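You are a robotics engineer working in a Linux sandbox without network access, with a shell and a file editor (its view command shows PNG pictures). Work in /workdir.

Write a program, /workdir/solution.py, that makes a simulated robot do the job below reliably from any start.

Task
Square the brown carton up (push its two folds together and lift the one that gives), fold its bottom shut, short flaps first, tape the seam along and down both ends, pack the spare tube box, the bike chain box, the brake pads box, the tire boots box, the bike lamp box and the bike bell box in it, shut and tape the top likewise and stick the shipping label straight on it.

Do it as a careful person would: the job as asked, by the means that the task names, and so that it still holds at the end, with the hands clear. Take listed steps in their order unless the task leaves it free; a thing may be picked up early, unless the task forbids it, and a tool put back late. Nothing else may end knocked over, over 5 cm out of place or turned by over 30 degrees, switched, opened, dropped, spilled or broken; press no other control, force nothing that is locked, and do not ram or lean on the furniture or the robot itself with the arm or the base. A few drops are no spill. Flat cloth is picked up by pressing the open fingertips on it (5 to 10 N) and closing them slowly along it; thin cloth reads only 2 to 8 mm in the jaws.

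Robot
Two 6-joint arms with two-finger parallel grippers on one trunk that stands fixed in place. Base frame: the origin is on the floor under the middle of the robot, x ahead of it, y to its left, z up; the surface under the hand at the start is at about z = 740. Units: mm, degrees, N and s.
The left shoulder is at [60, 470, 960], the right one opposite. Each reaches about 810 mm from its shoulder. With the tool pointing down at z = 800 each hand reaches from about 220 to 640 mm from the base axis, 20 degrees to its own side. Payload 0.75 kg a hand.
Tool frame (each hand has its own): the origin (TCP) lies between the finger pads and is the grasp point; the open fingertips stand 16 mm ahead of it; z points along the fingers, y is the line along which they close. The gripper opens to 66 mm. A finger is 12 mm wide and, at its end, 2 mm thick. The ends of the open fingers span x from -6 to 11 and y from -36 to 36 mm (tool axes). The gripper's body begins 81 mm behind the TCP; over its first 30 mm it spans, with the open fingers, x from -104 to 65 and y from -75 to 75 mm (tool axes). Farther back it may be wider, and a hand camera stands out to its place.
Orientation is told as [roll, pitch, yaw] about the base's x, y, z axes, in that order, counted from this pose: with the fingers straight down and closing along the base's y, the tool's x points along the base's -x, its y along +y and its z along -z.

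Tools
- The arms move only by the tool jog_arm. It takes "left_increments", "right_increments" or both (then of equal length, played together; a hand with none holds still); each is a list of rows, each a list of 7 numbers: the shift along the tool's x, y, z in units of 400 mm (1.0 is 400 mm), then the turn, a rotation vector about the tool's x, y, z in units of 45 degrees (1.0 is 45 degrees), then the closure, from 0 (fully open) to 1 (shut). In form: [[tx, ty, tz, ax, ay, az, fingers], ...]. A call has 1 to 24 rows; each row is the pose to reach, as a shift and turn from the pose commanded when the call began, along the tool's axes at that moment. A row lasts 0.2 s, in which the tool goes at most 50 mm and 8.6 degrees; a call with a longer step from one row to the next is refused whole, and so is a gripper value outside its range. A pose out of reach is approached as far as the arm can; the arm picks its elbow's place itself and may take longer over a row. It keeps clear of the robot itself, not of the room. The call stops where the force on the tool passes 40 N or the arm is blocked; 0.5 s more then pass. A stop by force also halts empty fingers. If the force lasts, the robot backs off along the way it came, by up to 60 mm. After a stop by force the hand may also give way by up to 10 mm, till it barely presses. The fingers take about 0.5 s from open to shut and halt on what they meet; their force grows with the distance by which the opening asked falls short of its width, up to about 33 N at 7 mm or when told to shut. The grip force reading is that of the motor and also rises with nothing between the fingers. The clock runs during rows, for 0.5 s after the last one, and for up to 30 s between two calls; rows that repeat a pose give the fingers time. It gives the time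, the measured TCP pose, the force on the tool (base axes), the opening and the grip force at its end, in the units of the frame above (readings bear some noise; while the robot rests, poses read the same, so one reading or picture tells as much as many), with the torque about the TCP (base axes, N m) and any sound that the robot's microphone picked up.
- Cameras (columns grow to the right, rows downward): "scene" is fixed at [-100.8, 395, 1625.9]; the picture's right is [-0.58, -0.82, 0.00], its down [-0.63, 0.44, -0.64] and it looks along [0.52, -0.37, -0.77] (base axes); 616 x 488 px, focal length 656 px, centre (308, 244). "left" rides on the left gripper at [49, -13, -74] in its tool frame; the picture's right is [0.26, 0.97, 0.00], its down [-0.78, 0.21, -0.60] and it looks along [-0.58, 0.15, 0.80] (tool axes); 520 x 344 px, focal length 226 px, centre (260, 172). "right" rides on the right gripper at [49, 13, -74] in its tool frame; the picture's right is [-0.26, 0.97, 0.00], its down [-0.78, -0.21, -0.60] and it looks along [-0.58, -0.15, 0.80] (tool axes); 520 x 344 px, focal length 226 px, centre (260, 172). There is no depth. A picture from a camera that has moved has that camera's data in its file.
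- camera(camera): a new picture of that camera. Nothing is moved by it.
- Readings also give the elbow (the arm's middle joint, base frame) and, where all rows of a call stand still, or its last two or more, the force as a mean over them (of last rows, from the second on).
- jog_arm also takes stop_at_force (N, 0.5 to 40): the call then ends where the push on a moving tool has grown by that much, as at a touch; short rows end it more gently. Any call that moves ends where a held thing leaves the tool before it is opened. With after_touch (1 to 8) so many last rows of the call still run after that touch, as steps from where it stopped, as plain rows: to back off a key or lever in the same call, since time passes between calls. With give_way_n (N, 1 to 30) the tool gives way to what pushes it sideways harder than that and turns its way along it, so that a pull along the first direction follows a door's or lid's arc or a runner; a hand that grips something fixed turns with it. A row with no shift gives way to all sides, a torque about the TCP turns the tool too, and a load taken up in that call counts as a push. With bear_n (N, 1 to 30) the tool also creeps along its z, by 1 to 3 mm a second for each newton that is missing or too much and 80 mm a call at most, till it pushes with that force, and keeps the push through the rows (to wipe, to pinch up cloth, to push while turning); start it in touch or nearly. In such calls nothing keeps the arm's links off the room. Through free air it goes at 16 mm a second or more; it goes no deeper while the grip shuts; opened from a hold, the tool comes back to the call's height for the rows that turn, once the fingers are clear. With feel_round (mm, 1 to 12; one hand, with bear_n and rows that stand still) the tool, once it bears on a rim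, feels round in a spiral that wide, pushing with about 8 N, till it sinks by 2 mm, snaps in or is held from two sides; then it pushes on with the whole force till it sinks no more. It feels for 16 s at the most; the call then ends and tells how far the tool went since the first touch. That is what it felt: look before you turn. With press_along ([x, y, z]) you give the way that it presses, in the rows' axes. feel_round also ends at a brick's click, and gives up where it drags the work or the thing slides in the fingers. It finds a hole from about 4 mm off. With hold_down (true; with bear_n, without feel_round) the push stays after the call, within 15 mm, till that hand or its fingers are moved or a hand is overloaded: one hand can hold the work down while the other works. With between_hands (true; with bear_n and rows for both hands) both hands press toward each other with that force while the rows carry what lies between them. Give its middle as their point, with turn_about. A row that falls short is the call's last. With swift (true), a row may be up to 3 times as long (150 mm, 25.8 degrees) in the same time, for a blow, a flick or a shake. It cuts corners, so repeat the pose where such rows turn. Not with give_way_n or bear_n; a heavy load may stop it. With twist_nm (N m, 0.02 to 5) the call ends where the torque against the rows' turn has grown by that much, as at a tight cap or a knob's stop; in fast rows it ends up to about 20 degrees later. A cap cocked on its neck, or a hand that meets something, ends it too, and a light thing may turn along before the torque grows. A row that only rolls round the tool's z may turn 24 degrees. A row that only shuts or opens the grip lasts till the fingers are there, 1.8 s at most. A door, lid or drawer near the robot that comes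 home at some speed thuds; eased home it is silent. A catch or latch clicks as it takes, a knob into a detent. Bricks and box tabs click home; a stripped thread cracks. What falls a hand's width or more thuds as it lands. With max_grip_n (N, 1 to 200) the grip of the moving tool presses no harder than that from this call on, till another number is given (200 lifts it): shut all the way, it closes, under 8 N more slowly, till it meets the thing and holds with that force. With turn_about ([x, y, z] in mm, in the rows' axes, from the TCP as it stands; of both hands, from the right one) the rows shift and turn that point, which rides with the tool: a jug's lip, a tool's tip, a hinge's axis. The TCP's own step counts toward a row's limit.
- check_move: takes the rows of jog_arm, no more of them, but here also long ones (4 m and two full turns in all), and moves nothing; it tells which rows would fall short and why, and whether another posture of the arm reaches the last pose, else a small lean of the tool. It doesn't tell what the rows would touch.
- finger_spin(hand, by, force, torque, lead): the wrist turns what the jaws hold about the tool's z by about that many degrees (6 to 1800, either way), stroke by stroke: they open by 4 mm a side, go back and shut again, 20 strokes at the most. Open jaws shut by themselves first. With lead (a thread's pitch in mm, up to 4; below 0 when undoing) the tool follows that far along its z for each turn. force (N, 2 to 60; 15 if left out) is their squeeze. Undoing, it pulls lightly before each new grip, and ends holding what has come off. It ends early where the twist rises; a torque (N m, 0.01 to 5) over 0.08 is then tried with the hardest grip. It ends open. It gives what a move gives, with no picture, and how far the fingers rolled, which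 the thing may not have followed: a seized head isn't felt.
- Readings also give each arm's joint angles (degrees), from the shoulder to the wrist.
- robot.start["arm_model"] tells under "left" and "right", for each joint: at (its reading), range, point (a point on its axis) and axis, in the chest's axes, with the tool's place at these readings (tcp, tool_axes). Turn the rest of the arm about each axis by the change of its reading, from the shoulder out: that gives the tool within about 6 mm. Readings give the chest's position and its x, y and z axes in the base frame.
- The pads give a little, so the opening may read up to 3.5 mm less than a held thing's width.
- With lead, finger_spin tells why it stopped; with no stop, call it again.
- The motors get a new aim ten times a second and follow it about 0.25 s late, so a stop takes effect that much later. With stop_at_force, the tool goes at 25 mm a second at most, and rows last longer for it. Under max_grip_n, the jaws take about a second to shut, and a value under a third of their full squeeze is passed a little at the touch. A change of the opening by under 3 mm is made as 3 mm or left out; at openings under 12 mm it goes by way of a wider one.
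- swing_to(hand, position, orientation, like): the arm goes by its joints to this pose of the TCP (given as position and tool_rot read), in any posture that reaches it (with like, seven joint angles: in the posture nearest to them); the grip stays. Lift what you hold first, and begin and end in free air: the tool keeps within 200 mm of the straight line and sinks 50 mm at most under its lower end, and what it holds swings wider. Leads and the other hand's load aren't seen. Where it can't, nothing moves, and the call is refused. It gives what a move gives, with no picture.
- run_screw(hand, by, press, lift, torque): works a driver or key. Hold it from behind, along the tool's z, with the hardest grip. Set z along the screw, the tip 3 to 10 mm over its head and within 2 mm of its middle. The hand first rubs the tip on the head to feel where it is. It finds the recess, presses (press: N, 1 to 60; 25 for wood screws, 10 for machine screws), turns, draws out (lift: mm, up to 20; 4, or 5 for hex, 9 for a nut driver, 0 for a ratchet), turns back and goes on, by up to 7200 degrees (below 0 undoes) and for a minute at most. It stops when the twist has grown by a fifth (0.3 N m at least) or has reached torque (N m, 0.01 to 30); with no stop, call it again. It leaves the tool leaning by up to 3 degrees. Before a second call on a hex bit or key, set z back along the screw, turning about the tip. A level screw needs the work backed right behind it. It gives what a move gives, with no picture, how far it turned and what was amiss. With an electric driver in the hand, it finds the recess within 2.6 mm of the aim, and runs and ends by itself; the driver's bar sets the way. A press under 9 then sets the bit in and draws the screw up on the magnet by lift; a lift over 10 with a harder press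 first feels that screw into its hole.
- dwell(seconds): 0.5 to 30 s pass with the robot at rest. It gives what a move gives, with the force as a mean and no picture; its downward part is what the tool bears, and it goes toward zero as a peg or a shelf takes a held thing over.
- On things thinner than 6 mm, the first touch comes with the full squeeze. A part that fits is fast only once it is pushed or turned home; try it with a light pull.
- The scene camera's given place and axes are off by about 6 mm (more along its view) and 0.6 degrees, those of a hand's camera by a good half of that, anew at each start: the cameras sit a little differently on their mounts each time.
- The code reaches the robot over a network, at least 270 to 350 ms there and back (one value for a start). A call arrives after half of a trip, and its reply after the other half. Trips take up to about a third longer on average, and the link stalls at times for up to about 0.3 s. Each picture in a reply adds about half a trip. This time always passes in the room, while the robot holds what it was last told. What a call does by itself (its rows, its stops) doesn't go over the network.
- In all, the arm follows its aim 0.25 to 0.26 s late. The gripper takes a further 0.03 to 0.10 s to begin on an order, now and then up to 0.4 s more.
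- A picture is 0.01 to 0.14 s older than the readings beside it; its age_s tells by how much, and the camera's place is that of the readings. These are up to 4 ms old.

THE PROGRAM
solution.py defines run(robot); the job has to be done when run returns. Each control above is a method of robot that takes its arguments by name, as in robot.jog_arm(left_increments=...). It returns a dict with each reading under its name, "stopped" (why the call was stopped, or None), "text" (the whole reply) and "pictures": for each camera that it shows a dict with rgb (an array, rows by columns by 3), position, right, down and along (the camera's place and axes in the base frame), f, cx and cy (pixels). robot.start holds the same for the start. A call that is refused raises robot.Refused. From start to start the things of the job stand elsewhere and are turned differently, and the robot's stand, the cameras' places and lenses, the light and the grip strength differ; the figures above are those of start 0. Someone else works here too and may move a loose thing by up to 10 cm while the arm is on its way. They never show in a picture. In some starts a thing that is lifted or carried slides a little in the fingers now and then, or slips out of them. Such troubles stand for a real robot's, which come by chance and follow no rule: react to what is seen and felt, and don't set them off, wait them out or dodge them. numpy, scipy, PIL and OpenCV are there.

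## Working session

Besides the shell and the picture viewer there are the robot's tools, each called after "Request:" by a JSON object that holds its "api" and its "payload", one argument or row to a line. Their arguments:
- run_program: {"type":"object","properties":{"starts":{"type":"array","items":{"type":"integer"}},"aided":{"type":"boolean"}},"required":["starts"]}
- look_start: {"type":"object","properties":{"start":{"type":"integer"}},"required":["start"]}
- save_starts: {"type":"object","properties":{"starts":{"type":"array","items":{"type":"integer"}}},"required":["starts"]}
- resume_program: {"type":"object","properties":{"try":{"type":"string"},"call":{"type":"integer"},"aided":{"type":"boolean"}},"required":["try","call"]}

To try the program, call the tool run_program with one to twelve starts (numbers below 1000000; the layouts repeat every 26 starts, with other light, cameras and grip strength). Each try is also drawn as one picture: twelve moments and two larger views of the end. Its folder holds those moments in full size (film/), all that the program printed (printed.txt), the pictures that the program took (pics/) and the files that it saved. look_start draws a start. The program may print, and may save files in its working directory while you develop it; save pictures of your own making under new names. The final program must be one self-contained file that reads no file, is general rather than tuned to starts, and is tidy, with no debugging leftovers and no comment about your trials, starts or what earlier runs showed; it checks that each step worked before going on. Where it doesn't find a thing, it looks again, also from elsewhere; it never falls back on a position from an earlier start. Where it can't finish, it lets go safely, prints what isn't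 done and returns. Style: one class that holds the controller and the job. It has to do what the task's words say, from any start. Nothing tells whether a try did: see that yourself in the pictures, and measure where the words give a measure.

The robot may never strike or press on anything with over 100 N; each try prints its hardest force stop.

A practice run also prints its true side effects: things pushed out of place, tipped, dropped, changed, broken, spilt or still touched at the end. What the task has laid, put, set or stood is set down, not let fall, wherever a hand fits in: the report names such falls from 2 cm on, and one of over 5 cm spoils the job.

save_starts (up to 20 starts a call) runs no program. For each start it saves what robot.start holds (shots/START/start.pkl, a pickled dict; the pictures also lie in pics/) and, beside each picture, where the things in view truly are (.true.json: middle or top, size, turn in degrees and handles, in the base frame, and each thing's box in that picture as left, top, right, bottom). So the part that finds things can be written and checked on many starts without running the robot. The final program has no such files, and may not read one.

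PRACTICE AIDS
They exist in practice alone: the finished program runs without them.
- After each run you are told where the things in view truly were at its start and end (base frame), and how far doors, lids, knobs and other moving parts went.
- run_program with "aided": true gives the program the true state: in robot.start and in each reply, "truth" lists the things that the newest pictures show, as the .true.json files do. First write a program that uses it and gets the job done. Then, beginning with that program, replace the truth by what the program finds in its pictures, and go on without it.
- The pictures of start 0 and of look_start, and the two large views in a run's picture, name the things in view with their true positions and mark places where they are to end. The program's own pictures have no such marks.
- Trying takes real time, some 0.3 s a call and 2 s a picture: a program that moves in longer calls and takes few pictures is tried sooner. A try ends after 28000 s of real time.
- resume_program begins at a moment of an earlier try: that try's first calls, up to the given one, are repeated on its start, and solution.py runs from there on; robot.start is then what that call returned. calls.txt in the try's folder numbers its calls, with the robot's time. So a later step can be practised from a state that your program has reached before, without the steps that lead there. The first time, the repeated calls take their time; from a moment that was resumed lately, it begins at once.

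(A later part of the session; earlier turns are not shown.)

```bash
cd /workdir && sed -n 1,240p src/p3_job.py
```

```text
    # ----------------------------------------------------------------------------------------- handling the carton

    def set_carton(self, carton, short=0, long=0, shut_below=None):
        """Notes the carton's pose and the angles of its upper flaps."""
        self.carton, self.short, self.long = carton, short, long
        if shut_below is not None:
            self.depth = WALL + (4 if shut_below else FLAP)
        self.things['walls'] = wall_blocks(carton, self.depth)
        self.things['short flaps'] = [flap_block(carton, out, short) for out in (Y, -Y)]
        self.things['long flaps'] = [flap_block(carton, out, long) for out in (X, -X)]

    def sides(self, axis):
        """Which of the carton's two sides along this axis each hand takes."""
        left = axis if (self.carton[:3, :3] @ axis)[1] > 0 else -axis
        return {'left': left, 'right': -left}

    def plan_carry(self, frames, axis, depth, along=0):
        plans, carton = {}, [b for name in CARTON for b in self.things[name]]
        for hand, out in self.sides(axis).items():
            ways, aside = {}, along * (out @ axis)
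            for swing, flip in itertools.product(range(-180, 180, 15), (1, -1)):
                stops = [(frames[0], 30), *((frame, 0) for frame in frames), (frames[-1], 30)]
                grip = on_wall(frames[0], out, depth, swing, flip, 0, aside)
                if grip[2, 2] < 0.1 and distance(place(grip, hand_shape(hand, 0, 25)), carton) > 1:
                    ways[swing, flip] = [on_wall(frame, out, depth, swing, flip, off, aside) for frame, off in stops]
            plans[hand] = self.plan(hand, ways, self.world(*CARTON))
        return plans

    def carry(self, frames, axis, plans, force):
        """Squeezes the carton between the fingertips along one of its axes and takes it through the frames."""
        sides = self.sides(axis)

        def squeeze(frame, newtons):
            return {hand: -newtons * frame[:3, :3] @ out for hand, out in sides.items()}

        self.go(grip={hand: 1 for hand in HANDS})
        self.both(plans)
        self.go({hand: plan.path[1] for hand, plan in plans.items()}, speed=6)
        self.go(push=squeeze(frames[0], force), rows=3)
        self.go({hand: plan.path[2:-1] for hand, plan in plans.items()}, speed=12, rate=4,
                push=squeeze(frames[-1], force), hold=2)
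        self.go(push=squeeze(frames[-1], 0), rows=3)
        self.go({hand: plan.path[-1] for hand, plan in plans.items()}, speed=10)
        self.set_carton(frames[-1], self.short, self.long)

    def plan_slide(self, goal):
        """The longest part of the way to the goal that one easy grip can do."""
        options = []
        for part, along in itertools.product((1, 0.7, 0.45), (0, 30, -30)):
            frames = [blend(self.carton, goal, u) for u in np.linspace(0, part, 6)]
            for axis in (X, Y):
                if abs((frames[3][:3, :3] @ axis)[1]) > 0.45:
                    with contextlib.suppress(RuntimeError):
                        plans = self.plan_carry(frames, axis, 40, along)
                        options.append((min(plan.score for plan in plans.values()), frames, axis, plans))
                        if options[-1][0] > 6:
                            return options[-1][1:]
        if not options:
            raise RuntimeError('the hands find no grip to slide the carton')
        return max(options, key=lambda option: option[0])[1:]

    def slide_to(self, x, y, yaw, force=4):
        """Slides the standing carton to a place on the table."""
        for _ in range(6):
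            now = self.carton
            by, angle = np.array([x, y, now[2, 3]]) - now[:3, 3], wrap(yaw - yaw_of(now), 180)
            if norm(by) < 16 and abs(angle) < 6:
                return
            self.carry(*self.plan_slide(shift(turn(now, rz(angle), now[:3, 3]), by)), force)
            self.find_carton()
        raise RuntimeError('the carton does not slide to its place')

    def tip_over(self, x, y, depth):
        """Lifts the carton by its ends, at its centre of mass, tips it forward by a quarter turn and sets it down."""
        now = self.carton
        middle = place(now, -depth * Z)
        corners = shell((-HALF_W, HALF_W), (-HALF_L, HALF_L), (-self.depth, self.rise()), 300)
        about = now[:3, :3] @ self.sides(Y)['left']
        turned = [turn(now, rot(about * angle), middle) for angle in np.linspace(0, 90, 10)]
        sunk = [TABLE - place(frame, corners)[:, 2].min() for frame in turned]
        over = np.array([x, y, middle[2]]) - middle
        frames = [now] + [shift(frame, over * i / 9 + Z * (max(sunk) + 12)) for i, frame in enumerate(turned)]
        frames.append(shift(turned[-1], over + Z * sunk[-1]))
        self.carry(frames, Y, self.plan_carry(frames, Y, depth), 10)

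    def turn_over(self, x, y):
        self.tip_over(x, y, 62)
        self.find_carton()
        self.tip_over(x, y, 62)
        self.set_carton(self.carton @ pose(-WALL * Z, ry(180)), 0, 0, shut_below=True)
        self.find_carton()

    def splay(self, axis, angle):
        """Pinches a pair of flaps by their edges and bends them out till they stay so, to give the hand room."""
        sides, angles, plans = self.sides(axis), np.linspace(0, -angle, 8), {}

        def pinch(out, angle, reach, side, flip):
            return flap_frame(self.carton, out, angle) @ pose([reach, 0, 0], rz(side) @ axes(-X, flip * Y))

        for hand, out in sides.items():
            marks = [(0, 125), *((a, 70) for a in angles), (-0.6 * angle, 70), (-0.6 * angle, 115)]
            ways = {way: [pinch(out, *mark, *way) for mark in marks]
                    for way in itertools.product((0, -15, 15, -30, 30), (1, -1))}
            plans[hand] = self.plan(hand, ways, self.world('short flaps' if axis is Y else 'long flaps'), 40)
        self.go(grip={hand: 0.4 for hand in HANDS})
        self.both(plans)
        self.go({hand: plan.path[1] for hand, plan in plans.items()}, 8)
        self.go(grip={hand: 1 for hand in HANDS}, hold=4)
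        for i in range(2, 9):
            self.go({hand: plan.path[i] for hand, plan in plans.items()}, 6, 3)
        self.wait(30)
        self.go({hand: plan.path[-2] for hand, plan in plans.items()}, 6, 3)
        self.go(grip={hand: 0.4 for hand in HANDS}, hold=3)
        self.go({hand: plan.path[-1] for hand, plan in plans.items()}, 8)
        self.set_carton(self.carton, *((-0.6 * angle, self.long) if axis is Y else (self.short, -0.6 * angle)))

    def rise(self):
        """How far the upper flaps stand over the rim."""
        return max(3, FLAP * cos_sin(min(self.short, self.long))[0])

    def square_up(self):
        """Pushes the folds together, lifts the right one, and bends the walls past square till they stay square."""
        flat = self.flat
        along = flat[:3, 1]

        def tips(opened, rocked=0, slid=0, tilts=(29, 26), off=0):
            c, s = cos_sin(opened)
            base = flat @ pose([0, -115 - slid, 3.4], rx(rocked))
            return {'left': tip_at(place(base, [0, 232 + off, -3.4]), chisel(-along, tilts[0], -1)),
                    'right': tip_at(place(base, [0, -160 * c - 2 - off, 160 * s + 0.5]), chisel(along, tilts[1], 1))}

        def move(force, *shape, speed=8):
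            goal = tips(*shape)
            line = unit(place(goal['left'], TIP) - place(goal['right'], TIP))
            self.go(goal, speed, 3, push={'left': -force * line, 'right': force * line})

        self.go(grip={hand: 1 for hand in HANDS})
        near = tips(2, off=8)
        last = tips(90, 0, 70, (47, 55))
        self.both({hand: self.plan(hand, {0: [shift(near[hand], 90 * Z), near[hand], last[hand]]}, [], least=-10)
                   for hand in HANDS})
        self.go({hand: shift(near[hand], 20 * Z) for hand in HANDS})
        self.go(near, 6)
        self.go(tips(2), 3)
        for force in (8, 13, 17):
            self.go(tips(2), push={'left': -force * along, 'right': force * along}, rows=3)
            self.go(tips(5), rows=3)
        self.go(tips(14), 4)
        move(8, 25)
        move(6, 45)
        for force, *shape in ((3, 60, 0, 15, (29, 33)), (3, 75, 0, 40, (34, 42)), (3, 85, 0, 70, (45, 48)),
                              (2, 92, 0, 80, (48, 50)), (2, 95, 8, 80, (52, 52)), (2, 100, 18, 70, (55, 55)),
                              (2, 110, 25, 70, (55, 55)), (2, 120, 32, 70, (55, 55)), (2, 130, 38, 70, (55, 55)),
                              (2, 140, 44, 70, (55, 55))):
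            move(force, *shape)
        self.wait(30)
        for opened, rocked, tilt in ((125, 28, 55), (110, 13, 55), (100, 4, 51), (90, 0, 47), (75, 0, 47)):
            move(0, opened, rocked, 70, (tilt, 55))
        self.go({'left': [shift(self.aim('left'), 12 * along), shift(self.aim('left'), 30 * along + 100 * Z)],
                 'right': shift(self.aim('right'), -25 * along + 40 * Z)}, 12)
        self.set_carton(flat @ pose([-WALL / 2, -70, HALF_W], axes(-X, Z)), 0, 0, shut_below=False)

    def plan_fold(self, hand, out, marks):
        """marks: the flap's angle, the inner finger's distance from the hinge, the hand's tilt, gap and stand-off."""
        inward, ways = -self.carton[:3, :3] @ out, {}
        for side, flip in itertools.product((-32, -24, -16, -8, 0, 8, 16, 24, 32), (1, -1)):
            ways[side, flip] = []
            for angle, reach, tilt, gap, off in marks:
                flap, R = flap_frame(self.carton, out, angle), chisel(inward, tilt, flip) @ ry(side)
                T = touching(place(flap, [reach, 0, 1.5]), flap[:3, 2], R, off)
                ways[side, flip].append(T @ pose([0, -flip * gap / 2, 0]))
        return self.plan(hand, ways, self.world('walls', 'short flaps', *(['long flaps'] if out[0] else [])))

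    def fold(self, axis, last):
        """Folds a pair of flaps in and holds them; the short ones go far in, so that they stay under the long ones.

        While the creases are stiff the hands are open: their lower fingers keep the carton between them.
        """
        short = axis is Y
        first = min(self.short if short else self.long, 30)
        marks = [(angle, 70 + min(angle, 0) / 5, np.interp(angle, [-50, 0, 45], [82, 68, 44]), 64, off)
                 for angle, off in ((first, 45), (first, 4), *((a, 0) for a in (-30, -10, 10, 20, 32, 45) if a > first))]
        shut = len(marks)
        for angle in (*range(45, last - 4, 15), last):
            reach = np.interp(angle, [60, 120], [68, 38])
            marks.append((angle, reach, np.interp(angle, [45, 90, 130, 160], [43, 30, 12, -8]) if short else 45, 0, 0))
        sides = self.sides(axis)
        plans = {hand: self.plan_fold(hand, out, marks) for hand, out in sides.items()}
        self.go(grip={hand: 0 for hand in HANDS})
        self.both(plans)
        self.go({hand: plan.path[1] for hand, plan in plans.items()}, 10)
        for i, (angle, reach, *_) in enumerate(marks[2:], 2):
            force = 1000 * np.interp(angle, [-30, 10, 30, 60], [0.1, 0.25, 0.25, 0.2]) / reach
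            if i == shut:
                self.go(grip={hand: 1 for hand in HANDS})
            self.go({hand: plan.path[i] for hand, plan in plans.items()}, 6,
                    push={hand: -force * flap_frame(self.carton, out, angle)[:3, 2] for hand, out in sides.items()})
        self.debug('held')
        self.wait(30)
        self.go({hand: plan.path[-2:shut - 1:-1] for hand, plan in plans.items()}, 8,
                push={hand: np.zeros(3) for hand in HANDS})
        self.go({hand: self.aim(hand) @ pose([0, 0, -70]) for hand in HANDS}, 15)
        self.set_carton(self.carton, 100, self.long if short else 50)

    # ------------------------------------------------------------------------------------------------- packing

    def set_box(self, name, box):
        self.boxes[name], self.things[name] = box, [block(box, [0, 0, 0], BOXES[name])]

    def plan_box(self, name, goal, over):
        """The grip that suits both the box where it lies and its goal: the plans for taking it and setting it down."""
        length, width, height = BOXES[name]
        blocks, options = self.world(name, 'table'), []
        for lean, along in itertools.product((0, 8, 14, 20, 26, 35, 45), (0, length / 10, length / 5)):
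            c, s = cos_sin(lean)
            grip = tip_at([along + 4 * c, 0, height / 2 - min(height - 9, 20)], axes([s, 0, -c], -X))
            grips = {end: self.boxes[name] @ pose([0, 0, 0], rz(end)) @ grip for end in (0, 180)}
            try:
                put = self.plan('left', {0: [shift(goal @ grip, over * Z), goal @ grip]}, blocks, width + 8, 12)
                take = self.plan('left', {end: [shift(T, 90 * Z), T] for end, T in grips.items()}, blocks, 66, 12)
            except RuntimeError:
                continue
            options.append((min(put.score, take.score) - along / 3, take, put))
        if not options:
            raise RuntimeError(f'there is no way to move the {name}')
        return max(options, key=lambda option: option[0])

    def move_box(self, name, goal, over):
        length, width, height = BOXES[name]
        arm, (_, take, put) = self.arms['left'], self.plan_box(name, goal, over)
        self.go(grip={'left': 0})
        self.travel('left', take.q)
        self.go({'left': shift(take.path[1], 35 * Z)}, 20)
        self.go({'left': take.path[1]}, 6, hold=1)
        self.go(grip={'left': 1}, hold=7, max_grip_n=12)
        held = inv(take.path[1]) @ self.boxes[name]
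        arm.cargo, arm.load = place(held, shell(*np.outer(BOXES[name], [-0.5, 0.5]), 20)), (0.12, held[:3, 3])
        del self.things[name]
        self.go({'left': take.path[0]}, 12)
        self.travel('left', put.q)
```

```bash
cd /workdir && sed -n 240,440p src/p3_job.py; cat devjob.py mock.py x.py build.sh last.sh
```

```text
        self.travel('left', put.q)
        self.go({'left': shift(put.path[1], 25 * Z)}, 12)
        self.go({'left': put.path[1]}, 4, hold=1)
        self.debug('down')
        arm.cargo = arm.load = None
        self.go(grip={'left': 1 - (width + 8) / 66}, hold=4, max_grip_n=200)
        self.go({'left': shift(put.path[1], 30 * Z)}, 6)
        self.go({'left': put.path[0]}, 20)

    def pack(self):
        inside = self.carton @ pose([0, 0, 0], rz(0 if self.sides(X)['right'][0] > 0 else 180))
        for name, (x, y, floor) in STOWAGE.items():
            _, width, height = BOXES[name]
            tilt = 25 * np.sign(y)
            c, s = cos_sin(abs(tilt))
            goal = inside @ pose([x, y, floor + 1.5 + height / 2 * c + width / 2 * s], rx(tilt))
            self.move_box(name, goal, 85 - floor)
            self.set_box(name, inside @ pose([x, y, floor + height / 2]))
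            self.check_box(name)

    # -------------------------------------------------------------------------------------------------- taping

    def gun_postures(self, gun):
        """The right arm's postures high over, just over and on the handle of the gun as it lies."""
        for skew in (0, -3, 3, -6, 6, -10, 10):
            for q in inverse('right', gun @ gun_grip(40, GRIP_X, GRIP_Z, skew)):
                above = [nudged('right', q, by * Z - back * gun[:3, 0]) for by, back in ((170, 10), (60, 15))]
                if spare_range(np.array(above + [q]) - self.arms['right'].offset) > 5:
                    return above + [q]
        raise RuntimeError('the tape gun is out of reach')

    def take_gun(self):
        """Grips the gun's handle close to the roll, so that its end comes to rest under the hand, and lifts it."""
        high, over, on = self.gun_postures(self.gun)
        self.go(grip={'right': 0.15})
        self.travel('right', high)
        self.bend('right', over, 20)
        self.bend('right', on, 6)
        self.go(grip={'right': 1}, hold=5)
        self.hold_gun(inv(gun_grip(50, GRIP_X - 2, GRIP_Z - 4)))
        del self.things['gun']
        self.bend('right', over, 6)
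        self.bend('right', high, 14)

    def put_gun_back(self):
        high, over, on = self.gun_postures(self.gun_home)
        self.travel('right', high)
        self.bend('right', over, 14)
        self.bend('right', on, 5)
        self.hold_gun(None)
        self.go(grip={'right': 0.15}, hold=5)
        self.bend('right', over, 10)
        self.bend('right', high, 20)
        self.things['gun'] = gun_blocks(self.gun_home)

    def hold_gun(self, held):
        """Notes the gun's pose in the right hand's frame."""
        arm, self.held = self.arms['right'], held
        if held is None:
            arm.load, arm.contact, arm.cargo = None, TIP, None
            return
        arm.load, arm.contact = (0.3, place(held, [10, 0, 0])), place(held, ROLLER)
        arm.cargo = np.vstack([place(T, shell(*np.c_[-half, half], 20)) for T, half in gun_blocks(held)])

    def press_top(self, ways, force, gap):
        """The left hand bears on the long flaps, by the best of the ways."""
        plan = self.plan('left', ways, self.world(*CARTON) + self.other_arm('left'), gap)
        self.go(grip={'left': 0 if gap else 1})
        self.travel('left', plan.q)
        self.go({'left': plan.path[1:]}, 8)
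        self.go(push={'left': -force * Z}, rows=3)
        return plan.path[0]

    def tape(self):
        """Lays one strip up the far end, along the seam and down the near end, and cuts it there."""
        top = shift(self.carton if self.carton[1, 1] > 0 else self.carton @ pose([0, 0, 0], rz(180)), 1.5 * Z)
        across, along = top[:3, 0], top[:3, 1]
        end = HALF_L + ROLLER_R

        def hand(y, z, nod):
            return gun_pose(place(top, [0, y, z]), along, nod) @ inv(self.held)

        def roll(marks, forward, down, speed=5):
            self.go({'right': [hand(*mark) for mark in marks]}, speed, 3, push={'right': forward * along - down * Z})

        far, near = 36, -60
        course = [(-end - 45, 60, 5), (-end - 20, -24, far), (-end, -24, far), (-end, 0, far - 6), (-HALF_L, 12, 15),
                  (-20, 12, -20), (HALF_L - 15, 12, -45), (end, -40, near), (end, -40, -25), (end + 30, -30, -25),
                  (end + 30, 60, -25)]
        plan = self.plan('right', {0: [hand(*mark) for mark in course]}, [], least=-4)
        self.park('left')
        self.travel('right', plan.q)
        self.look_at_gun()
        ways = {tilt: [tip_at(place(top, [0, y, z]), fork(-along, tilt)) for y, z in ((150, 70), (90, 80), (90, 3))]
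                for tilt in (25, 35, 45)}
        self.press_top(ways, 14, 66)
        self.set_carton(self.carton, self.short, 90)
        roll(course[1:2], 0, 0, 15)
        roll(course[2:3], 0, 0, 3)
        roll(course[2:3], 10, 0)
        roll([(-end, 2, far - 4)], 10, -2)
        self.debug('far up')
        roll([(-end, 14, far - 10)], 4, -2, 3)
        roll([(-end + 6, 20, 20), (-110, 18, 15)], 0, 0, 3)
        roll([(-110, 12, 10)], 1, 10, 2)
        self.debug('over')
        roll([(-30, 12, -8)], 2, 10)
        self.debug('mid')
        held = self.aim('left')
        self.go({'left': shift(held, 15 * Z)}, 5, push={'left': np.zeros(3)})
        self.go({'left': [shift(held, 50 * along + 25 * Z), shift(held, 100 * along + 60 * Z)]}, 15)
        ways = {(yaw, flip): [touching(place(top, [50, -30, 0]), Z, chisel(rz(yaw) @ -across, 47, flip), off)
                              for off in (50, 0)] for yaw in (-30, -15, 0, 15, 30) for flip in (1, -1)}
        above = self.press_top(ways, 14, 0)
        self.debug('hold')
        roll([(20, 12, -20)], 2, 11)
        roll([(60, 12, -30)], 2, 11)
        roll([(100, 12, -40)], 1, 12)
        self.debug('edge')
        roll([(HALF_L - 4, 12, -42)], 0, 12, 3)
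        roll([(HALF_L - 2, 13, -48)], 0, 0, 1)
        roll([(HALF_L + 4, 15, near)], 0, 0, 3)
        roll([(end + 4, 8, near)], 0, 0, 3)
        roll([(end + 2, -4, near)], 0, 0, 3)
        roll([(end, -5, near)], -9, 0, 1)
        self.debug('round')
        roll([(end, -20, near)], -9, 1)
        _, y, z = place(inv(top) @ self.where('right') @ self.held, ROLLER)
        last = -20 - (TAB + z - 1.15 * (end - y))
        roll([(end, last, near)], -9, 1, 3)
        self.debug('down')
        for nod in (-50, -45, -40, -35, -30, -25):
            roll([(end + max(0, nod + 38) * 0.4, last + 5, nod)], -5, 0)
        roll(course[9:], 0, 0, 10)
        self.go({'left': above}, 10, push={'left': np.zeros(3)})

    # ------------------------------------------------------------------------------------------------ the label

    def take_label(self):
        """Pinches the label's free end and peels it off its feeder. Gives how far the hand is turned in its plane."""
        label = self.label
        ahead, ways = label[:3, 0], {}
        for dip, side, flip in itertools.product((25, 35), range(-80, 81, 10), (1, -1)):
            R = rot(dip * label[:3, 1]) @ rz(side) @ chisel(ahead, 90, flip)
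            grip = tip_at(place(label, [-LABEL[0] / 2 + 12, 0, 0]), R)
            ways[dip, side, flip] = [shift(grip, up * Z - back * ahead)
                                     for back, up in ((35, 0), (0, 0), (0, 12), (0, 30), (10, 55), (20, 90), (20, 140))]
        for most in (0, 20, 40):
            with contextlib.suppress(RuntimeError):
                some = {key: way for key, way in ways.items() if abs(key[1]) <= most}
                plan = self.plan('right', some, self.world('feeder'), 24, least=8 - most / 5)
                break
        else:
            raise RuntimeError('the label is out of reach')
        self.go(grip={'right': 0.62})
        self.travel('right', plan.q)
        self.go({'right': plan.path[1]}, 5, hold=1)
        self.go({'right': plan.path[2]}, 6, grip={'right': 0.85})
        self.go(grip={'right': 1}, hold=4)
        self.go({'right': plan.path[3:]}, 4)
        return plan.key[1:]

    def stick_label(self, side, flip):
        """Lays the label down from its far end, along the seam, lets go and presses it on all over."""
        top = shift(self.carton if self.carton[1, 1] > 0 else self.carton @ pose([0, 0, 0], rz(180)), 1.5 * Z)
        spot, along = top @ pose([-33, 0, 0]), top[:3, 1]
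        R = rot(-30 * top[:3, 0]) @ rz(side) @ chisel(along, 90, flip)
        arc = [tip_at(place(spot, [0, LABEL[0] / 2, 0] + 101 * rx(-angle) @ -Y), R) for angle in (40, 30, 20, 12, 5)]
        plan = self.plan('right', {0: [shift(arc[0], 45 * Z), *arc]}, self.world(*CARTON))
        self.travel('right', plan.q)
        self.debug('over')
        self.go({'right': arc[0]}, 5)
        self.debug('touch')
        self.go({'right': arc[1:]}, 3)
        self.debug('laid')
        dabs = [(0, 44), (0, 22), (0, 0), (0, -22), (0, -44), (26, -44), (-26, -44), (-26, 0), (26, 0), (26, 44), (-26, 44)]
        ways = {(yaw, flip): [touching(place(spot, [x, y, 0]), Z, chisel(rz(yaw) @ -along, 47, flip), off)
                              for x, y, off in ((0, 44, 50), (0, 44, 0), (0, -44, 0))]
                for yaw in (-30, -15, 0, 15, 30) for flip in (1, -1)}
        plan = self.plan('left', ways, self.world(*CARTON))
        self.go(grip={'left': 1})
        self.travel('left', plan.q)
        for i, (x, y) in enumerate(dabs):
            on = touching(place(spot, [x, y, 0]), Z, plan.path[0][:3, :3])
            self.go({'left': shift(on, 14 * Z)}, 12)
            self.go({'left': on}, 4)
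            self.go(push={'left': -9 * Z}, rows=3, hold=2)
            if i == 0:
                self.go(grip={'right': 0.85}, hold=4)
                self.debug('open')
                self.go({'right': [shift(arc[-1], -30 * along), shift(arc[-1], -70 * along + 30 * Z)]}, 4)
                self.debug('away')
                self.park('right')
            self.go({'left': shift(on, 14 * Z)}, 5, push={'left': np.zeros(3)})
        self.go({'left': shift(on, 60 * Z)}, 12)
import pickle, os, sys, time, traceback
import job
from job import *
np.set_printoptions(precision=1, suppress=True, linewidth=200)
OFFS={21:{'left':[-1.15,-0.16,-0.11,2.59,1.3,3.33],'right':[-1.53,-0.29,0.52,3.99,-0.42,-3.84]},
      22:{'left':[-0.62,0.06,-0.26,-1.25,2.87,-0.75],'right':[-0.26,-0.12,-0.01,-0.72,1.18,2.84]},
      23:{'left':[-0.28,-0.19,0.19,-0.29,0.67,-1.9],'right':[-0.75,0.1,0.14,3.22,-0.68,5.45]}}
I4=np.eye(4)
def W21():
    W={'board':[block(I4,[740,20,850],[70,340,230])],'feeder':[block(I4,[505,-500,778],[140,120,76])],'gun':gun_blocks(pose([439,-351,769],rz(10)))}
    for n,(x,y) in zip(BOXES,((535,345),(525,240),(410,350),(405,245),(305,345),(305,240))):
        W[n]=[block(I4,[x,y,740+BOXES[n][2]/2],BOXES[n])]
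    return W
SKIP=('robot','reading','logf','truth','n','verbose')
class Dev(Packer):
    def __init__(s,robot,state=None):
        s.logf=open('log.txt','a'); s.n=0; s.truth={}; s.verbose=1
        if 'left_position' not in robot.start: robot.start=robot.dwell(seconds=.5); s.n=1
        super().__init__(robot); s.note(robot.start)
        if state:
            st=pickle.load(open('/workdir/runs/'+state+'.pkl','rb')); s.n+=st.pop('calls'); s.__dict__.update(st); s.log('resumed',state)
    def known(s,st=21):
        for h in HANDS: s.arms[h].offset=np.array(OFFS[st][h]); s.arms[h].q=s.joints(h)+s.arms[h].offset
        s.things.update(W21()); s.flat=pose([405,35,740]); s.gun=s.gun_home=pose([439,-351,769],rz(10))
    def log(s,*a): print(*a,file=s.logf,flush=True)
    def save(s,name):
        pickle.dump(dict({k:v for k,v in s.__dict__.items() if k not in SKIP},calls=s.n),open(name+'.pkl','wb')); s.log('SAVED',name,'call',s.n)
    def note(s,r):
        for t in r.get('truth',[]): s.truth[t['name']]=t
    def call(s,name,**k):
        s.n+=1
        try: r=super().call(name,**k)
        except s.robot.Refused as e: s.n-=1; name=='swing_to' or s.log('  refused',name,e); raise
        s.note(r)
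        if r.get('heard') and name!='jog_arm': s.log('  heard',name,r['heard'])
        if name=='camera':
            cam=k['camera']; pickle.dump(dict(pic=r['pictures'][cam],r={k:v for k,v in s.reading.items() if k not in('pictures','truth')},truth=r.get('truth'),cam=cam,tag=getattr(s,'tag','')),open('shot_%03d_%s.pkl'%(s.n,cam),'wb'))
        return r
    def status(s,h):
        if h=='right' and s.held is not None and s.carton is not None:
            return 'roller[%d %d %d]'%tuple(np.round(place(inv(s.carton)@s.where(h)@s.held,ROLLER)-1.5*Z))+'g%.1f'%s.gap(h)+' T%.2f'%norm(s.reading['right_ft_torque'])
        A,C=s.where(h),s.aim(h); f=lambda v:' '.join('%d'%round(x) for x in v)
        return '%s[%s]e[%s]F[%s]'%(h[0],f(place(A,TIP)),f(A[:3,3]-C[:3,3]),f(s.reading[h+'_wrist_force']))+('g%.0f'%s.gap(h) if 1<s.gap(h)<64 else '')
    def send(s,steps,options):
        k=len(s.sounds)
        try: return super().send(steps,options)
        finally:
            if s.verbose: s.log('#%d'%s.n,*[s.status(h) for h in steps],*s.sounds[k:])
    def plan(s,hand,ways,blocks,gap=0,bare=25,**k):
        p=super().plan(hand,ways,blocks,gap,bare,**k)
        if sys._getframe(1).f_code.co_name in ('plan_box',): return p
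        A=trace(hand,dense(p.path),p.q)
        named={n:[b for b in B if any(b is c for c in blocks)] for n,B in s.things.items()}
        worst=min([(round(s.room(hand,q,B,gap,bare)),n,i) for n,B in named.items() if B for i,q in enumerate(A)]+[(99,)])
        s.log('  plan',hand[0],p.key,'%.0f ease %.0f'%(p.score,ease(A)),*worst,p.q.astype(int)); return p
    def plan_box(s,name,goal,over):
        r=super().plan_box(name,goal,over); G=inv(s.boxes[name])@r[1].path[1]
        s.log('  box',name,'score %.0f take %.0f put %.0f lean %.0f'%(r[0],r[1].score,r[2].score,np.degrees(np.arccos(-G[2,2]))),place(G,TIP),r[1].q.astype(int),r[2].q.astype(int)); return r
    def angles(s):
        return ' '.join('%s=%d'%(''.join(w[0] if w!='back' else 'k' for w in n.split()[2:]),t['now']) for n,t in sorted(s.truth.items()) if 'now' in t)
    def see(s,tag='',cam='scene',*what):
        s.truth={}; s.tag=tag; s.call('camera',camera=cam); s.tag=''
        c=s.true_carton()
        g=s.truth.get('red tape gun'); G=s.held is not None and s.where('right')@s.held
        s.log('  see',s.n,tag,s.angles() if s.held is None else ' '.join(a for a in s.angles().split() if 'f' in a and a[0] in 'kf'),'' if c is None else 'off %s %.1f'%(c[1],c[2]),*(['gun',G[:3,:3].T@(g['centre']-G[:3,3]),g['tilt']] if g and s.held is not None else []),*[(n,s.truth[n]['centre'],s.truth[n]['yaw'],s.truth[n]['tilt']) for n in s.truth if any(w in n for w in what)])
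    def true_carton(s,S=None):
        S=s.carton if S is None else S
        P=np.array([t['pivot'] if 'flap' in n else t['centre'] for n,t in s.truth.items() if n.startswith('brown carton') and 'inside' not in n])
        if S is None or len(P)<3: return None
        M=np.array([o*(81.5 if o[0] else 116.5)+Z*z for o in (X,-X,Y,-Y) for z in ((0,-50.5,-101) if o[0] else (-3.5,-50.5,-97.5))]); c=place(S,-50.5*Z)
        f=lambda x:turn(shift(S,[x[0],x[1],x[3]]),rz(x[2]),c+[x[0],x[1],0])
        def res(x):
            D=P[:,None]-place(f(x),M); return D[np.arange(len(P)),norm(D,axis=2).argmin(1)].ravel()
        r=min((least_squares(res,[0,0,a,0]) for a in (0,-25,25)),key=lambda r:r.cost); return f(r.x),r.x,np.sqrt(np.mean(r.fun**2))
    def find_carton(s):
        s.see('find')
        t=s.truth.get('brown carton inside')
        if s.true_carton() is None and t and t['top'][2]<760:
            c=s.carton; T=turn(c,rz(wrap(t['yaw']+90-yaw_of(c),180)),c[:3,3]); T[:2,3]=t['top'][:2]; s.log('  inside',T[:3,3]-c[:3,3]); s.set_carton(T,s.short,s.long); return
        if s.true_carton() is None: s.park(); s.see('find')
        if s.true_carton() is None: s.log('  carton not in truth'); return
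        T,x,_=s.true_carton(); s.set_carton(shift(T,-x[3]*Z),s.short,s.long)
    def debug(s,tag): s.see(tag,'scene'); s.save(tag.replace(' ','_'))
    def true_gun(s):
        t=s.truth.get('red tape gun')
        return t and np.array(t['centre'])
    def gun_error(s):
        if s.true_gun() is not None and s.held is not None:
            G=s.where('right')@s.held; s.log('   gun centre off (gun axes)',G[:3,:3].T@(s.true_gun()-G[:3,3]))
    def fix_gun(s):
        s.see('','scene','gun'); G=s.where('right')@s.held; t=s.truth['red tape gun']
        f=lambda a:np.degrees(np.arccos((G[:3,:3]@ry(a))[2,2]))-t['tilt']; a=least_squares(lambda a:f(a[0]),[0.]).x[0]
        e=G[:3,:3].T@(s.true_gun()-G[:3,3]); s.log('   fix gun',e,a); s.hold_gun(s.held@pose(e*[1,0,1],ry(a)))
    def look_at_gun(s): s.fix_gun()
    def find_gun(s):
        s.see('gun'); t=s.truth.get('red tape gun')
        if not t: s.face('right',s.gun[:3,3],[unit([.5,0,-1])],300); s.see('gun','right'); t=s.truth.get('red tape gun')
        s.log('  gun',t)
        if t: s.gun=pose(t['centre'],rz(t['yaw']))
    def find_boxes(s):
        s.see('boxes'); s.boxes={}
        for n in BOXES: t=s.truth[n]; s.set_box(n,pose(t['centre'],rz(t['yaw'])))
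    def check_box(s,n):
        s.see('packed','left')
        for m in BOXES:
            t=s.truth.get(m)
            if t and t['centre'][1]<170: s.log('     ',m,place(inv(s.boxes[m]),t['centre']),round(wrap(t['yaw']-yaw_of(s.boxes[m]),180)),t['tilt'],t['foot_top_z'])
    def look_at_gun0(s):
        s.debug('gun'); s.see('gun','right')
class Mock(Dev):
    def debug(s,tag): pass
    def fix_gun(s): s.hold_gun(inv(gun_grip(51,-42,-8)))
    def __init__(s):
        class R: Refused=KeyError; start=pickle.load(open('/workdir/shots/21/start.pkl','rb'))
        s.logf=sys.stdout; s.n=0; s.sounds=[]; s.truth={}; s.verbose=0; Packer.__init__(s,R); s.known()
    def call(s,name,**k): s.n+=1; return {'stopped':None}
    def where(s,h): return s.aim(h)
    def gap(s,h): return 66*(1-s.arms[h].grip)
    def see(s,*a): pass
    def true_gun(s): return (s.where("right")@s.held)[:3,3]
    def save(s,n): s.log('--',n,s.n)
    def find_carton(s): pass
    def find_gun(s): pass
    def check_box(s,n): pass
    def find_boxes(s):
        s.boxes={}
        for n,y in zip(BOXES,(-4,3,5,-6,-86,-95)): s.set_box(n,s.things[n][0][0]@pose([0,0,0],rz(y)))
import x,devjob
class M(devjob.Mock):
    def __init__(s,robot,state=None):
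        super().__init__()
        if state: st=devjob.pickle.load(open('/workdir/runs/'+state+'.pkl','rb')); st.pop('calls'); s.__dict__.update(st)
    def known(s,st=21):
        if 'board' not in s.things: super().known(st)
x.Dev=M; x.run(None)
from devjob import *
def run(robot):
    d=Dev(robot,'068_start21/back'); s=d; d.verbose=0
    d.things['wall']=[block(I4,[500,-680,1000],[2000,100,2000])]
    def lab(tag,cam='scene'):
        d.see(tag,cam); t=d.truth.get('shipping label')
        if t: d.log('     ',tag,place(inv(d.carton),t['centre']),round(wrap(t['yaw']-yaw_of(d.carton),90),1),t['tilt'],t['foot_top_z'],d.sounds[-2:]); d.sounds=[]
    d.slide_to(400,-40,0,8); d.park(); d.save('yaw0')
    d.label=pose([490,-500,815]); d.debug=lab
    key=d.take_label(); lab('up'); d.stick_label(*key); d.park(); lab('end'); d.wait(10); lab('end')
    d.face('left',place(d.carton,[-30,0,0]),[unit([.3,-1,-.25]),unit([.5,-1,-.3])],200); lab('end','left')
#!/bin/bash
cd /workdir; cat src/p0_head.py src/p1_ctl.py src/p2_see.py src/p3_job.py > job.py; python3 -m pyflakes job.py 2>/dev/null; python3 -c "import job"
#!/bin/bash
# usage: last.sh [cols scale] : log + montage of the pictures of the newest run
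R=$(ls -d runs/*_* | sort | tail -1); echo $R; cat $R/log.txt | grep -v '^  shot' | cut -c1-${W:-260}; grep -A9 Traceback $R/printed.txt | tail -n 6
python3 - "$R" "${1:-4}" "${2:-0.85}" "${3:-}" <<'P'
import sys,glob,pickle,cv2,numpy as np
R,cols,sc=sys.argv[1],int(sys.argv[2]),float(sys.argv[3]); ims=[]
for f in sorted(glob.glob(R+'/shot_*.pkl')):
    S=pickle.load(open(f,'rb')); im=S['pic']['rgb'][:,:,::-1].copy()
    if S['cam']!='scene': im=im[::-1,::-1].copy()
    elif sys.argv[4]:
        x0,y0,x1,y1=map(int,sys.argv[4].split(',')); im=im[y0:y1,x0:x1]; im=cv2.resize(im,(520,int(520*im.shape[0]/im.shape[1])),interpolation=cv2.INTER_CUBIC)
    else: im=cv2.resize(im,(520,412),interpolation=cv2.INTER_AREA)
    im=cv2.resize(im,None,fx=sc,fy=sc,interpolation=cv2.INTER_CUBIC if sc>1 else cv2.INTER_AREA)
    cv2.putText(im,f.split('_')[-2]+' '+S['tag'],(3,14),0,0.5,(0,255,255),1); ims.append(im)
if ims:
    H=max(i.shape[0] for i in ims);W=max(i.shape[1] for i in ims)
    ims=[cv2.copyMakeBorder(i,0,H-i.shape[0],0,W-i.shape[1],0) for i in ims]
    while len(ims)%cols: ims.append(np.zeros_like(ims[0]))
    cv2.imwrite('v/a.png',np.vstack([np.hstack(ims[i:i+cols]) for i in range(0,len(ims),cols)]))
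P
```

```bash
cd /workdir && cat s_views.py; cat calfit2.py | head -80; python3 - <<'P'
import pickle,cv2,numpy as np
ims=[]
for s in (0,3,7,21):
    S=pickle.load(open(f'shots/{s}/start.pkl','rb'))
    a=S['pictures']['scene']['rgb'][:,:,::-1]
    l=cv2.resize(S['pictures']['left']['rgb'][::-1,::-1,::-1],(369,244));r=cv2.resize(S['pictures']['right']['rgb'][::-1,::-1,::-1],(369,244))
    ims.append(np.hstack([a,np.vstack([l,r])]))
cv2.imwrite('v/a.png',np.vstack([np.hstack(ims[:2]),np.hstack(ims[2:])]))
print({k:(v if k!='rgb' else v.shape) for k,v in S['pictures']['scene'].items()})
P
```

```text
from job import *
import pickle
np.set_printoptions(precision=1,suppress=True,linewidth=160)
# finger masks
M={}
for h in HANDS:
    A=[pickle.load(open(f'shots/{i}/start.pkl','rb'))['pictures'][h] for i in range(40)]
    print(h,[round(a['f']) for a in A[:14]])
    M[h]=cv2.dilate((np.mean([a['rgb'].max(2)<60 for a in A],0)>.5).astype('u1'),np.ones((15,15)))
S=pickle.load(open('shots/0/start.pkl','rb')); MOUNT={}
for h in HANDS:
    p=S['pictures'][h]; R=Rotation.from_euler('xyz',S[h+'_tool_rot'],degrees=True).as_matrix()@DOWN
    MOUNT[h]=inv(pose(S[h+'_position'],R))@pose(p['position'],np.c_[p['right'],p['down'],p['along']]); print(MOUNT[h].round(4).tolist())
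def cam(h,q,x): return forward(h,q+x[:6])@MOUNT[h]@pose(x[6:9],rot(x[9:12]))
def proj(C,P): L=place(inv(C),P); return L[:,:2]/L[:,2:]*226+[260,172],L[:,2]
c=np.array([[131,195],[131,-195],[-131,-195],[-131,195.]]); E=[(c[i]+(c[i-1]-c[i])*t,unit(c[i-1]-c[i])) for i in range(4) for t in (.1,.3,.5,.7,.9)]
P0=np.array([[*e[0],7] for e in E]); D0=np.array([[*e[1],0] for e in E]); F=pose([420,-35,740])
def info(h,q):
    uv,z=proj(cam(h,q,np.zeros(12)),place(F,P0)); ok=(z>50)&(uv>8).all(1)&(uv<[512,336]).all(1)
    ok[ok]=M[h][uv[ok,1].astype(int),uv[ok,0].astype(int)]==0
    if ok.sum()<10: return None
    t=proj(cam(h,q,np.zeros(12)),place(F,P0+D0))[0]-uv; n=np.c_[-t[:,1],t[:,0]]/norm(t,axis=1)[:,None]
    f=lambda x:((proj(cam(h,q,x[:12]),place(F@pose([x[12],x[13],0],rz(x[14])),P0))[0]-uv)*n).sum(1)[ok]
    J=np.array([f(e*.01)/.01 for e in np.eye(15)]).T/.5; K=np.zeros((len(J),27)); o=12*(h=='right'); K[:,o:o+12]=J[:,:12]; K[:,24:]=J[:,12:]
    return K.T@K
rng=np.random.default_rng(0); C=[]
while len(C)<500:
    az,el=rng.uniform(-180,180),rng.uniform(35,90); sight=rz(az)@ry(el)@X; far=rng.uniform(240,420)
    gaze=axes([-0.33,0.09,0.94],X); R=axes(sight,X+.01*Y)@rz(rng.uniform(0,360))@gaze.T
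    T=pose(np.array([420,0,745])+rng.normal(0,30,3)*[1,1,0]-far*sight-R@[49,-13,-74],R)
    H=place(T,hand_shape('left',66,0))
    if H[:,2].min()<890 or H[:,0].max()>570: continue
    for q in inverse('left',T):
        if spare_range(q)>14 and abs(q[4])>18 and q[2]>30 and abs(q[3])<125:
            a,b=info('left',q),info('right',q)
            if a is not None and b is not None: C.append((q,a+b))
W=np.array([[17,25,118,90,62,-50],[22,63,57,-103,-70,84],[21,55,74,-119,-91,23],[31,23,129,-51,-30,76],[11,42,146,114,85,-94],[57,52,28,-24,84,-1],[28,32,83,-9,52,36],[33,2,129,-13,57,135],[17,23,61,26,64,-36],[68,19,91,-15,47,37],[-9,25,159,-9,-69,-90],[36,14,111,-99,-44,-21.]])
JW=np.vstack([np.array([(place(forward('left',q+e*.01),TIP)-place(forward('left',q),TIP))/.01 for e in np.eye(6)]).T for q in W])
sig=np.r_[[1,.4,.4,2.5,1.5,3.5,2,2,2,.3,.3,.3]*2,50,50,20]; H=np.diag(1/sig**2)
def cost(H): V=inv(H); return np.sqrt((np.trace(JW@V[:6,:6]@JW.T)+np.trace(JW@V[12:18,12:18]@JW.T))/24)
ch=[]
for k in range(10):
    i=min((i for i in range(len(C)) if all(sweep(C[i][0]-C[j][0])>200 for j in ch)),key=lambda i:cost(H+C[i][1])); H=H+C[i][1]; ch.append(i)
    print(C[i][0].round().astype(int),cam('left',C[i][0],np.zeros(12))[:3,3],round(cost(H),2))
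print(np.sqrt(np.diag(inv(H))).round(2).tolist())
from calfit import *
D=pickle.load(open('cal.pkl','rb'))
def jac(h,q):
    T=fk(h,q); J=[]
    for i in range(6):
        d=np.zeros(6); d[i]=.01; U=fk(h,q+d); J.append(np.r_[(U[:3,3]-T[:3,3]),rotvec(U[:3,:3]@T[:3,:3].T)]/.01)
    return np.array(J).T
def grav(h,q):
    def U(q):
        T,(sh,el,wr),_=fk(h,q,True)
        return 9.81e-3*(0.8*(sh[2]+.7*(el[2]-sh[2]))+0.32*(el[2]+.35*(wr[2]-el[2]))+.41*(el[2]+.85*(wr[2]-el[2]))+.12*wr[2]+0.7*(wr+T[:3,:3]@[-8,0,85])[2])
    return -np.array([(U(q+np.eye(6)[i]*.01)-U(q))/np.radians(.01) for i in range(6)])
for k,L in D.items():
    h=k[1]
    for s in L:
        s['G']=grav(h,s['q']); J=jac(h,s['q']); s['tau']=np.r_[np.array(s['F'])*1e-3*57.3,s['Tq']]@J
        s['e']=min(ik(h,s['cmd']),key=lambda x:np.abs(x-s['q']).sum())-s['q']
def predict(h,s,x,mode):
    dq=x[:6].copy()
    if 'g' in mode: dq+=x[12:18]*s['G']
    if 'b' in mode: dq+=x[18:24]*np.sign(s['G'])
    if 'f' in mode: dq+=x[24:30]*np.sign(s['tau'])
    if 's' in mode: dq+=x[30:36]*np.sin(np.radians(s['q']))+x[36:42]*np.cos(np.radians(s['q']))
    At=fk(h,s['q']+dq)@np.linalg.inv(fk(h,s['q']))@s['A']
    return At, At@np.linalg.inv(s['A'])@s['T0']@delta(x[6:12])
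if __name__=='__main__':
  P,_,_=flat_edges([148,151,-238,-241,131.,127])
  for (st,h),L in D.items():
    L=[s for s in L if s['ok'].sum()>70 and s['rms']<.75 and np.linalg.norm(s['At'][:3,3]-s['A'][:3,3])<35]
    for mode in ('','g','gb','gbf','gbs'):
        def res(x):
            return np.concatenate([((proj(s['p'],predict(h,s,x,mode)[1],P[s['ok']])-s['m'][s['ok']])*s['n'][s['ok']]).sum(1) for s in L]+[x[:6]/3,x[6:9]/1,x[9:12]/.1,x[12:]/1])
        r=least_squares(res,np.zeros(42),loss='soft_l1',max_nfev=25); x=r.x
        np.set_printoptions(precision=2)
        print(st,h,len(L),mode,'med %.2f rms %.2f'%(np.median(abs(r.fun[:-42])),r.fun[:-42].std()),'off',x[:6],'cam',x[6:12] if mode in('','gb') else '',*[(m,x[12+6*i:18+6*i]) for i,m in enumerate('gbf') if m in mode and mode!='gbs'])
{'position': array([  79.7,  381.8, 1674.6]), 'right': array([-0.6458, -0.7635,  0.    ]), 'down': array([-0.6615,  0.5595, -0.4994]), 'along': array([ 0.3813, -0.3225, -0.8664]), 'f': 557.7, 'cx': 308.0, 'cy': 244.0, 'age_s': 0.124, 'rgb': (488, 616, 3)}
```

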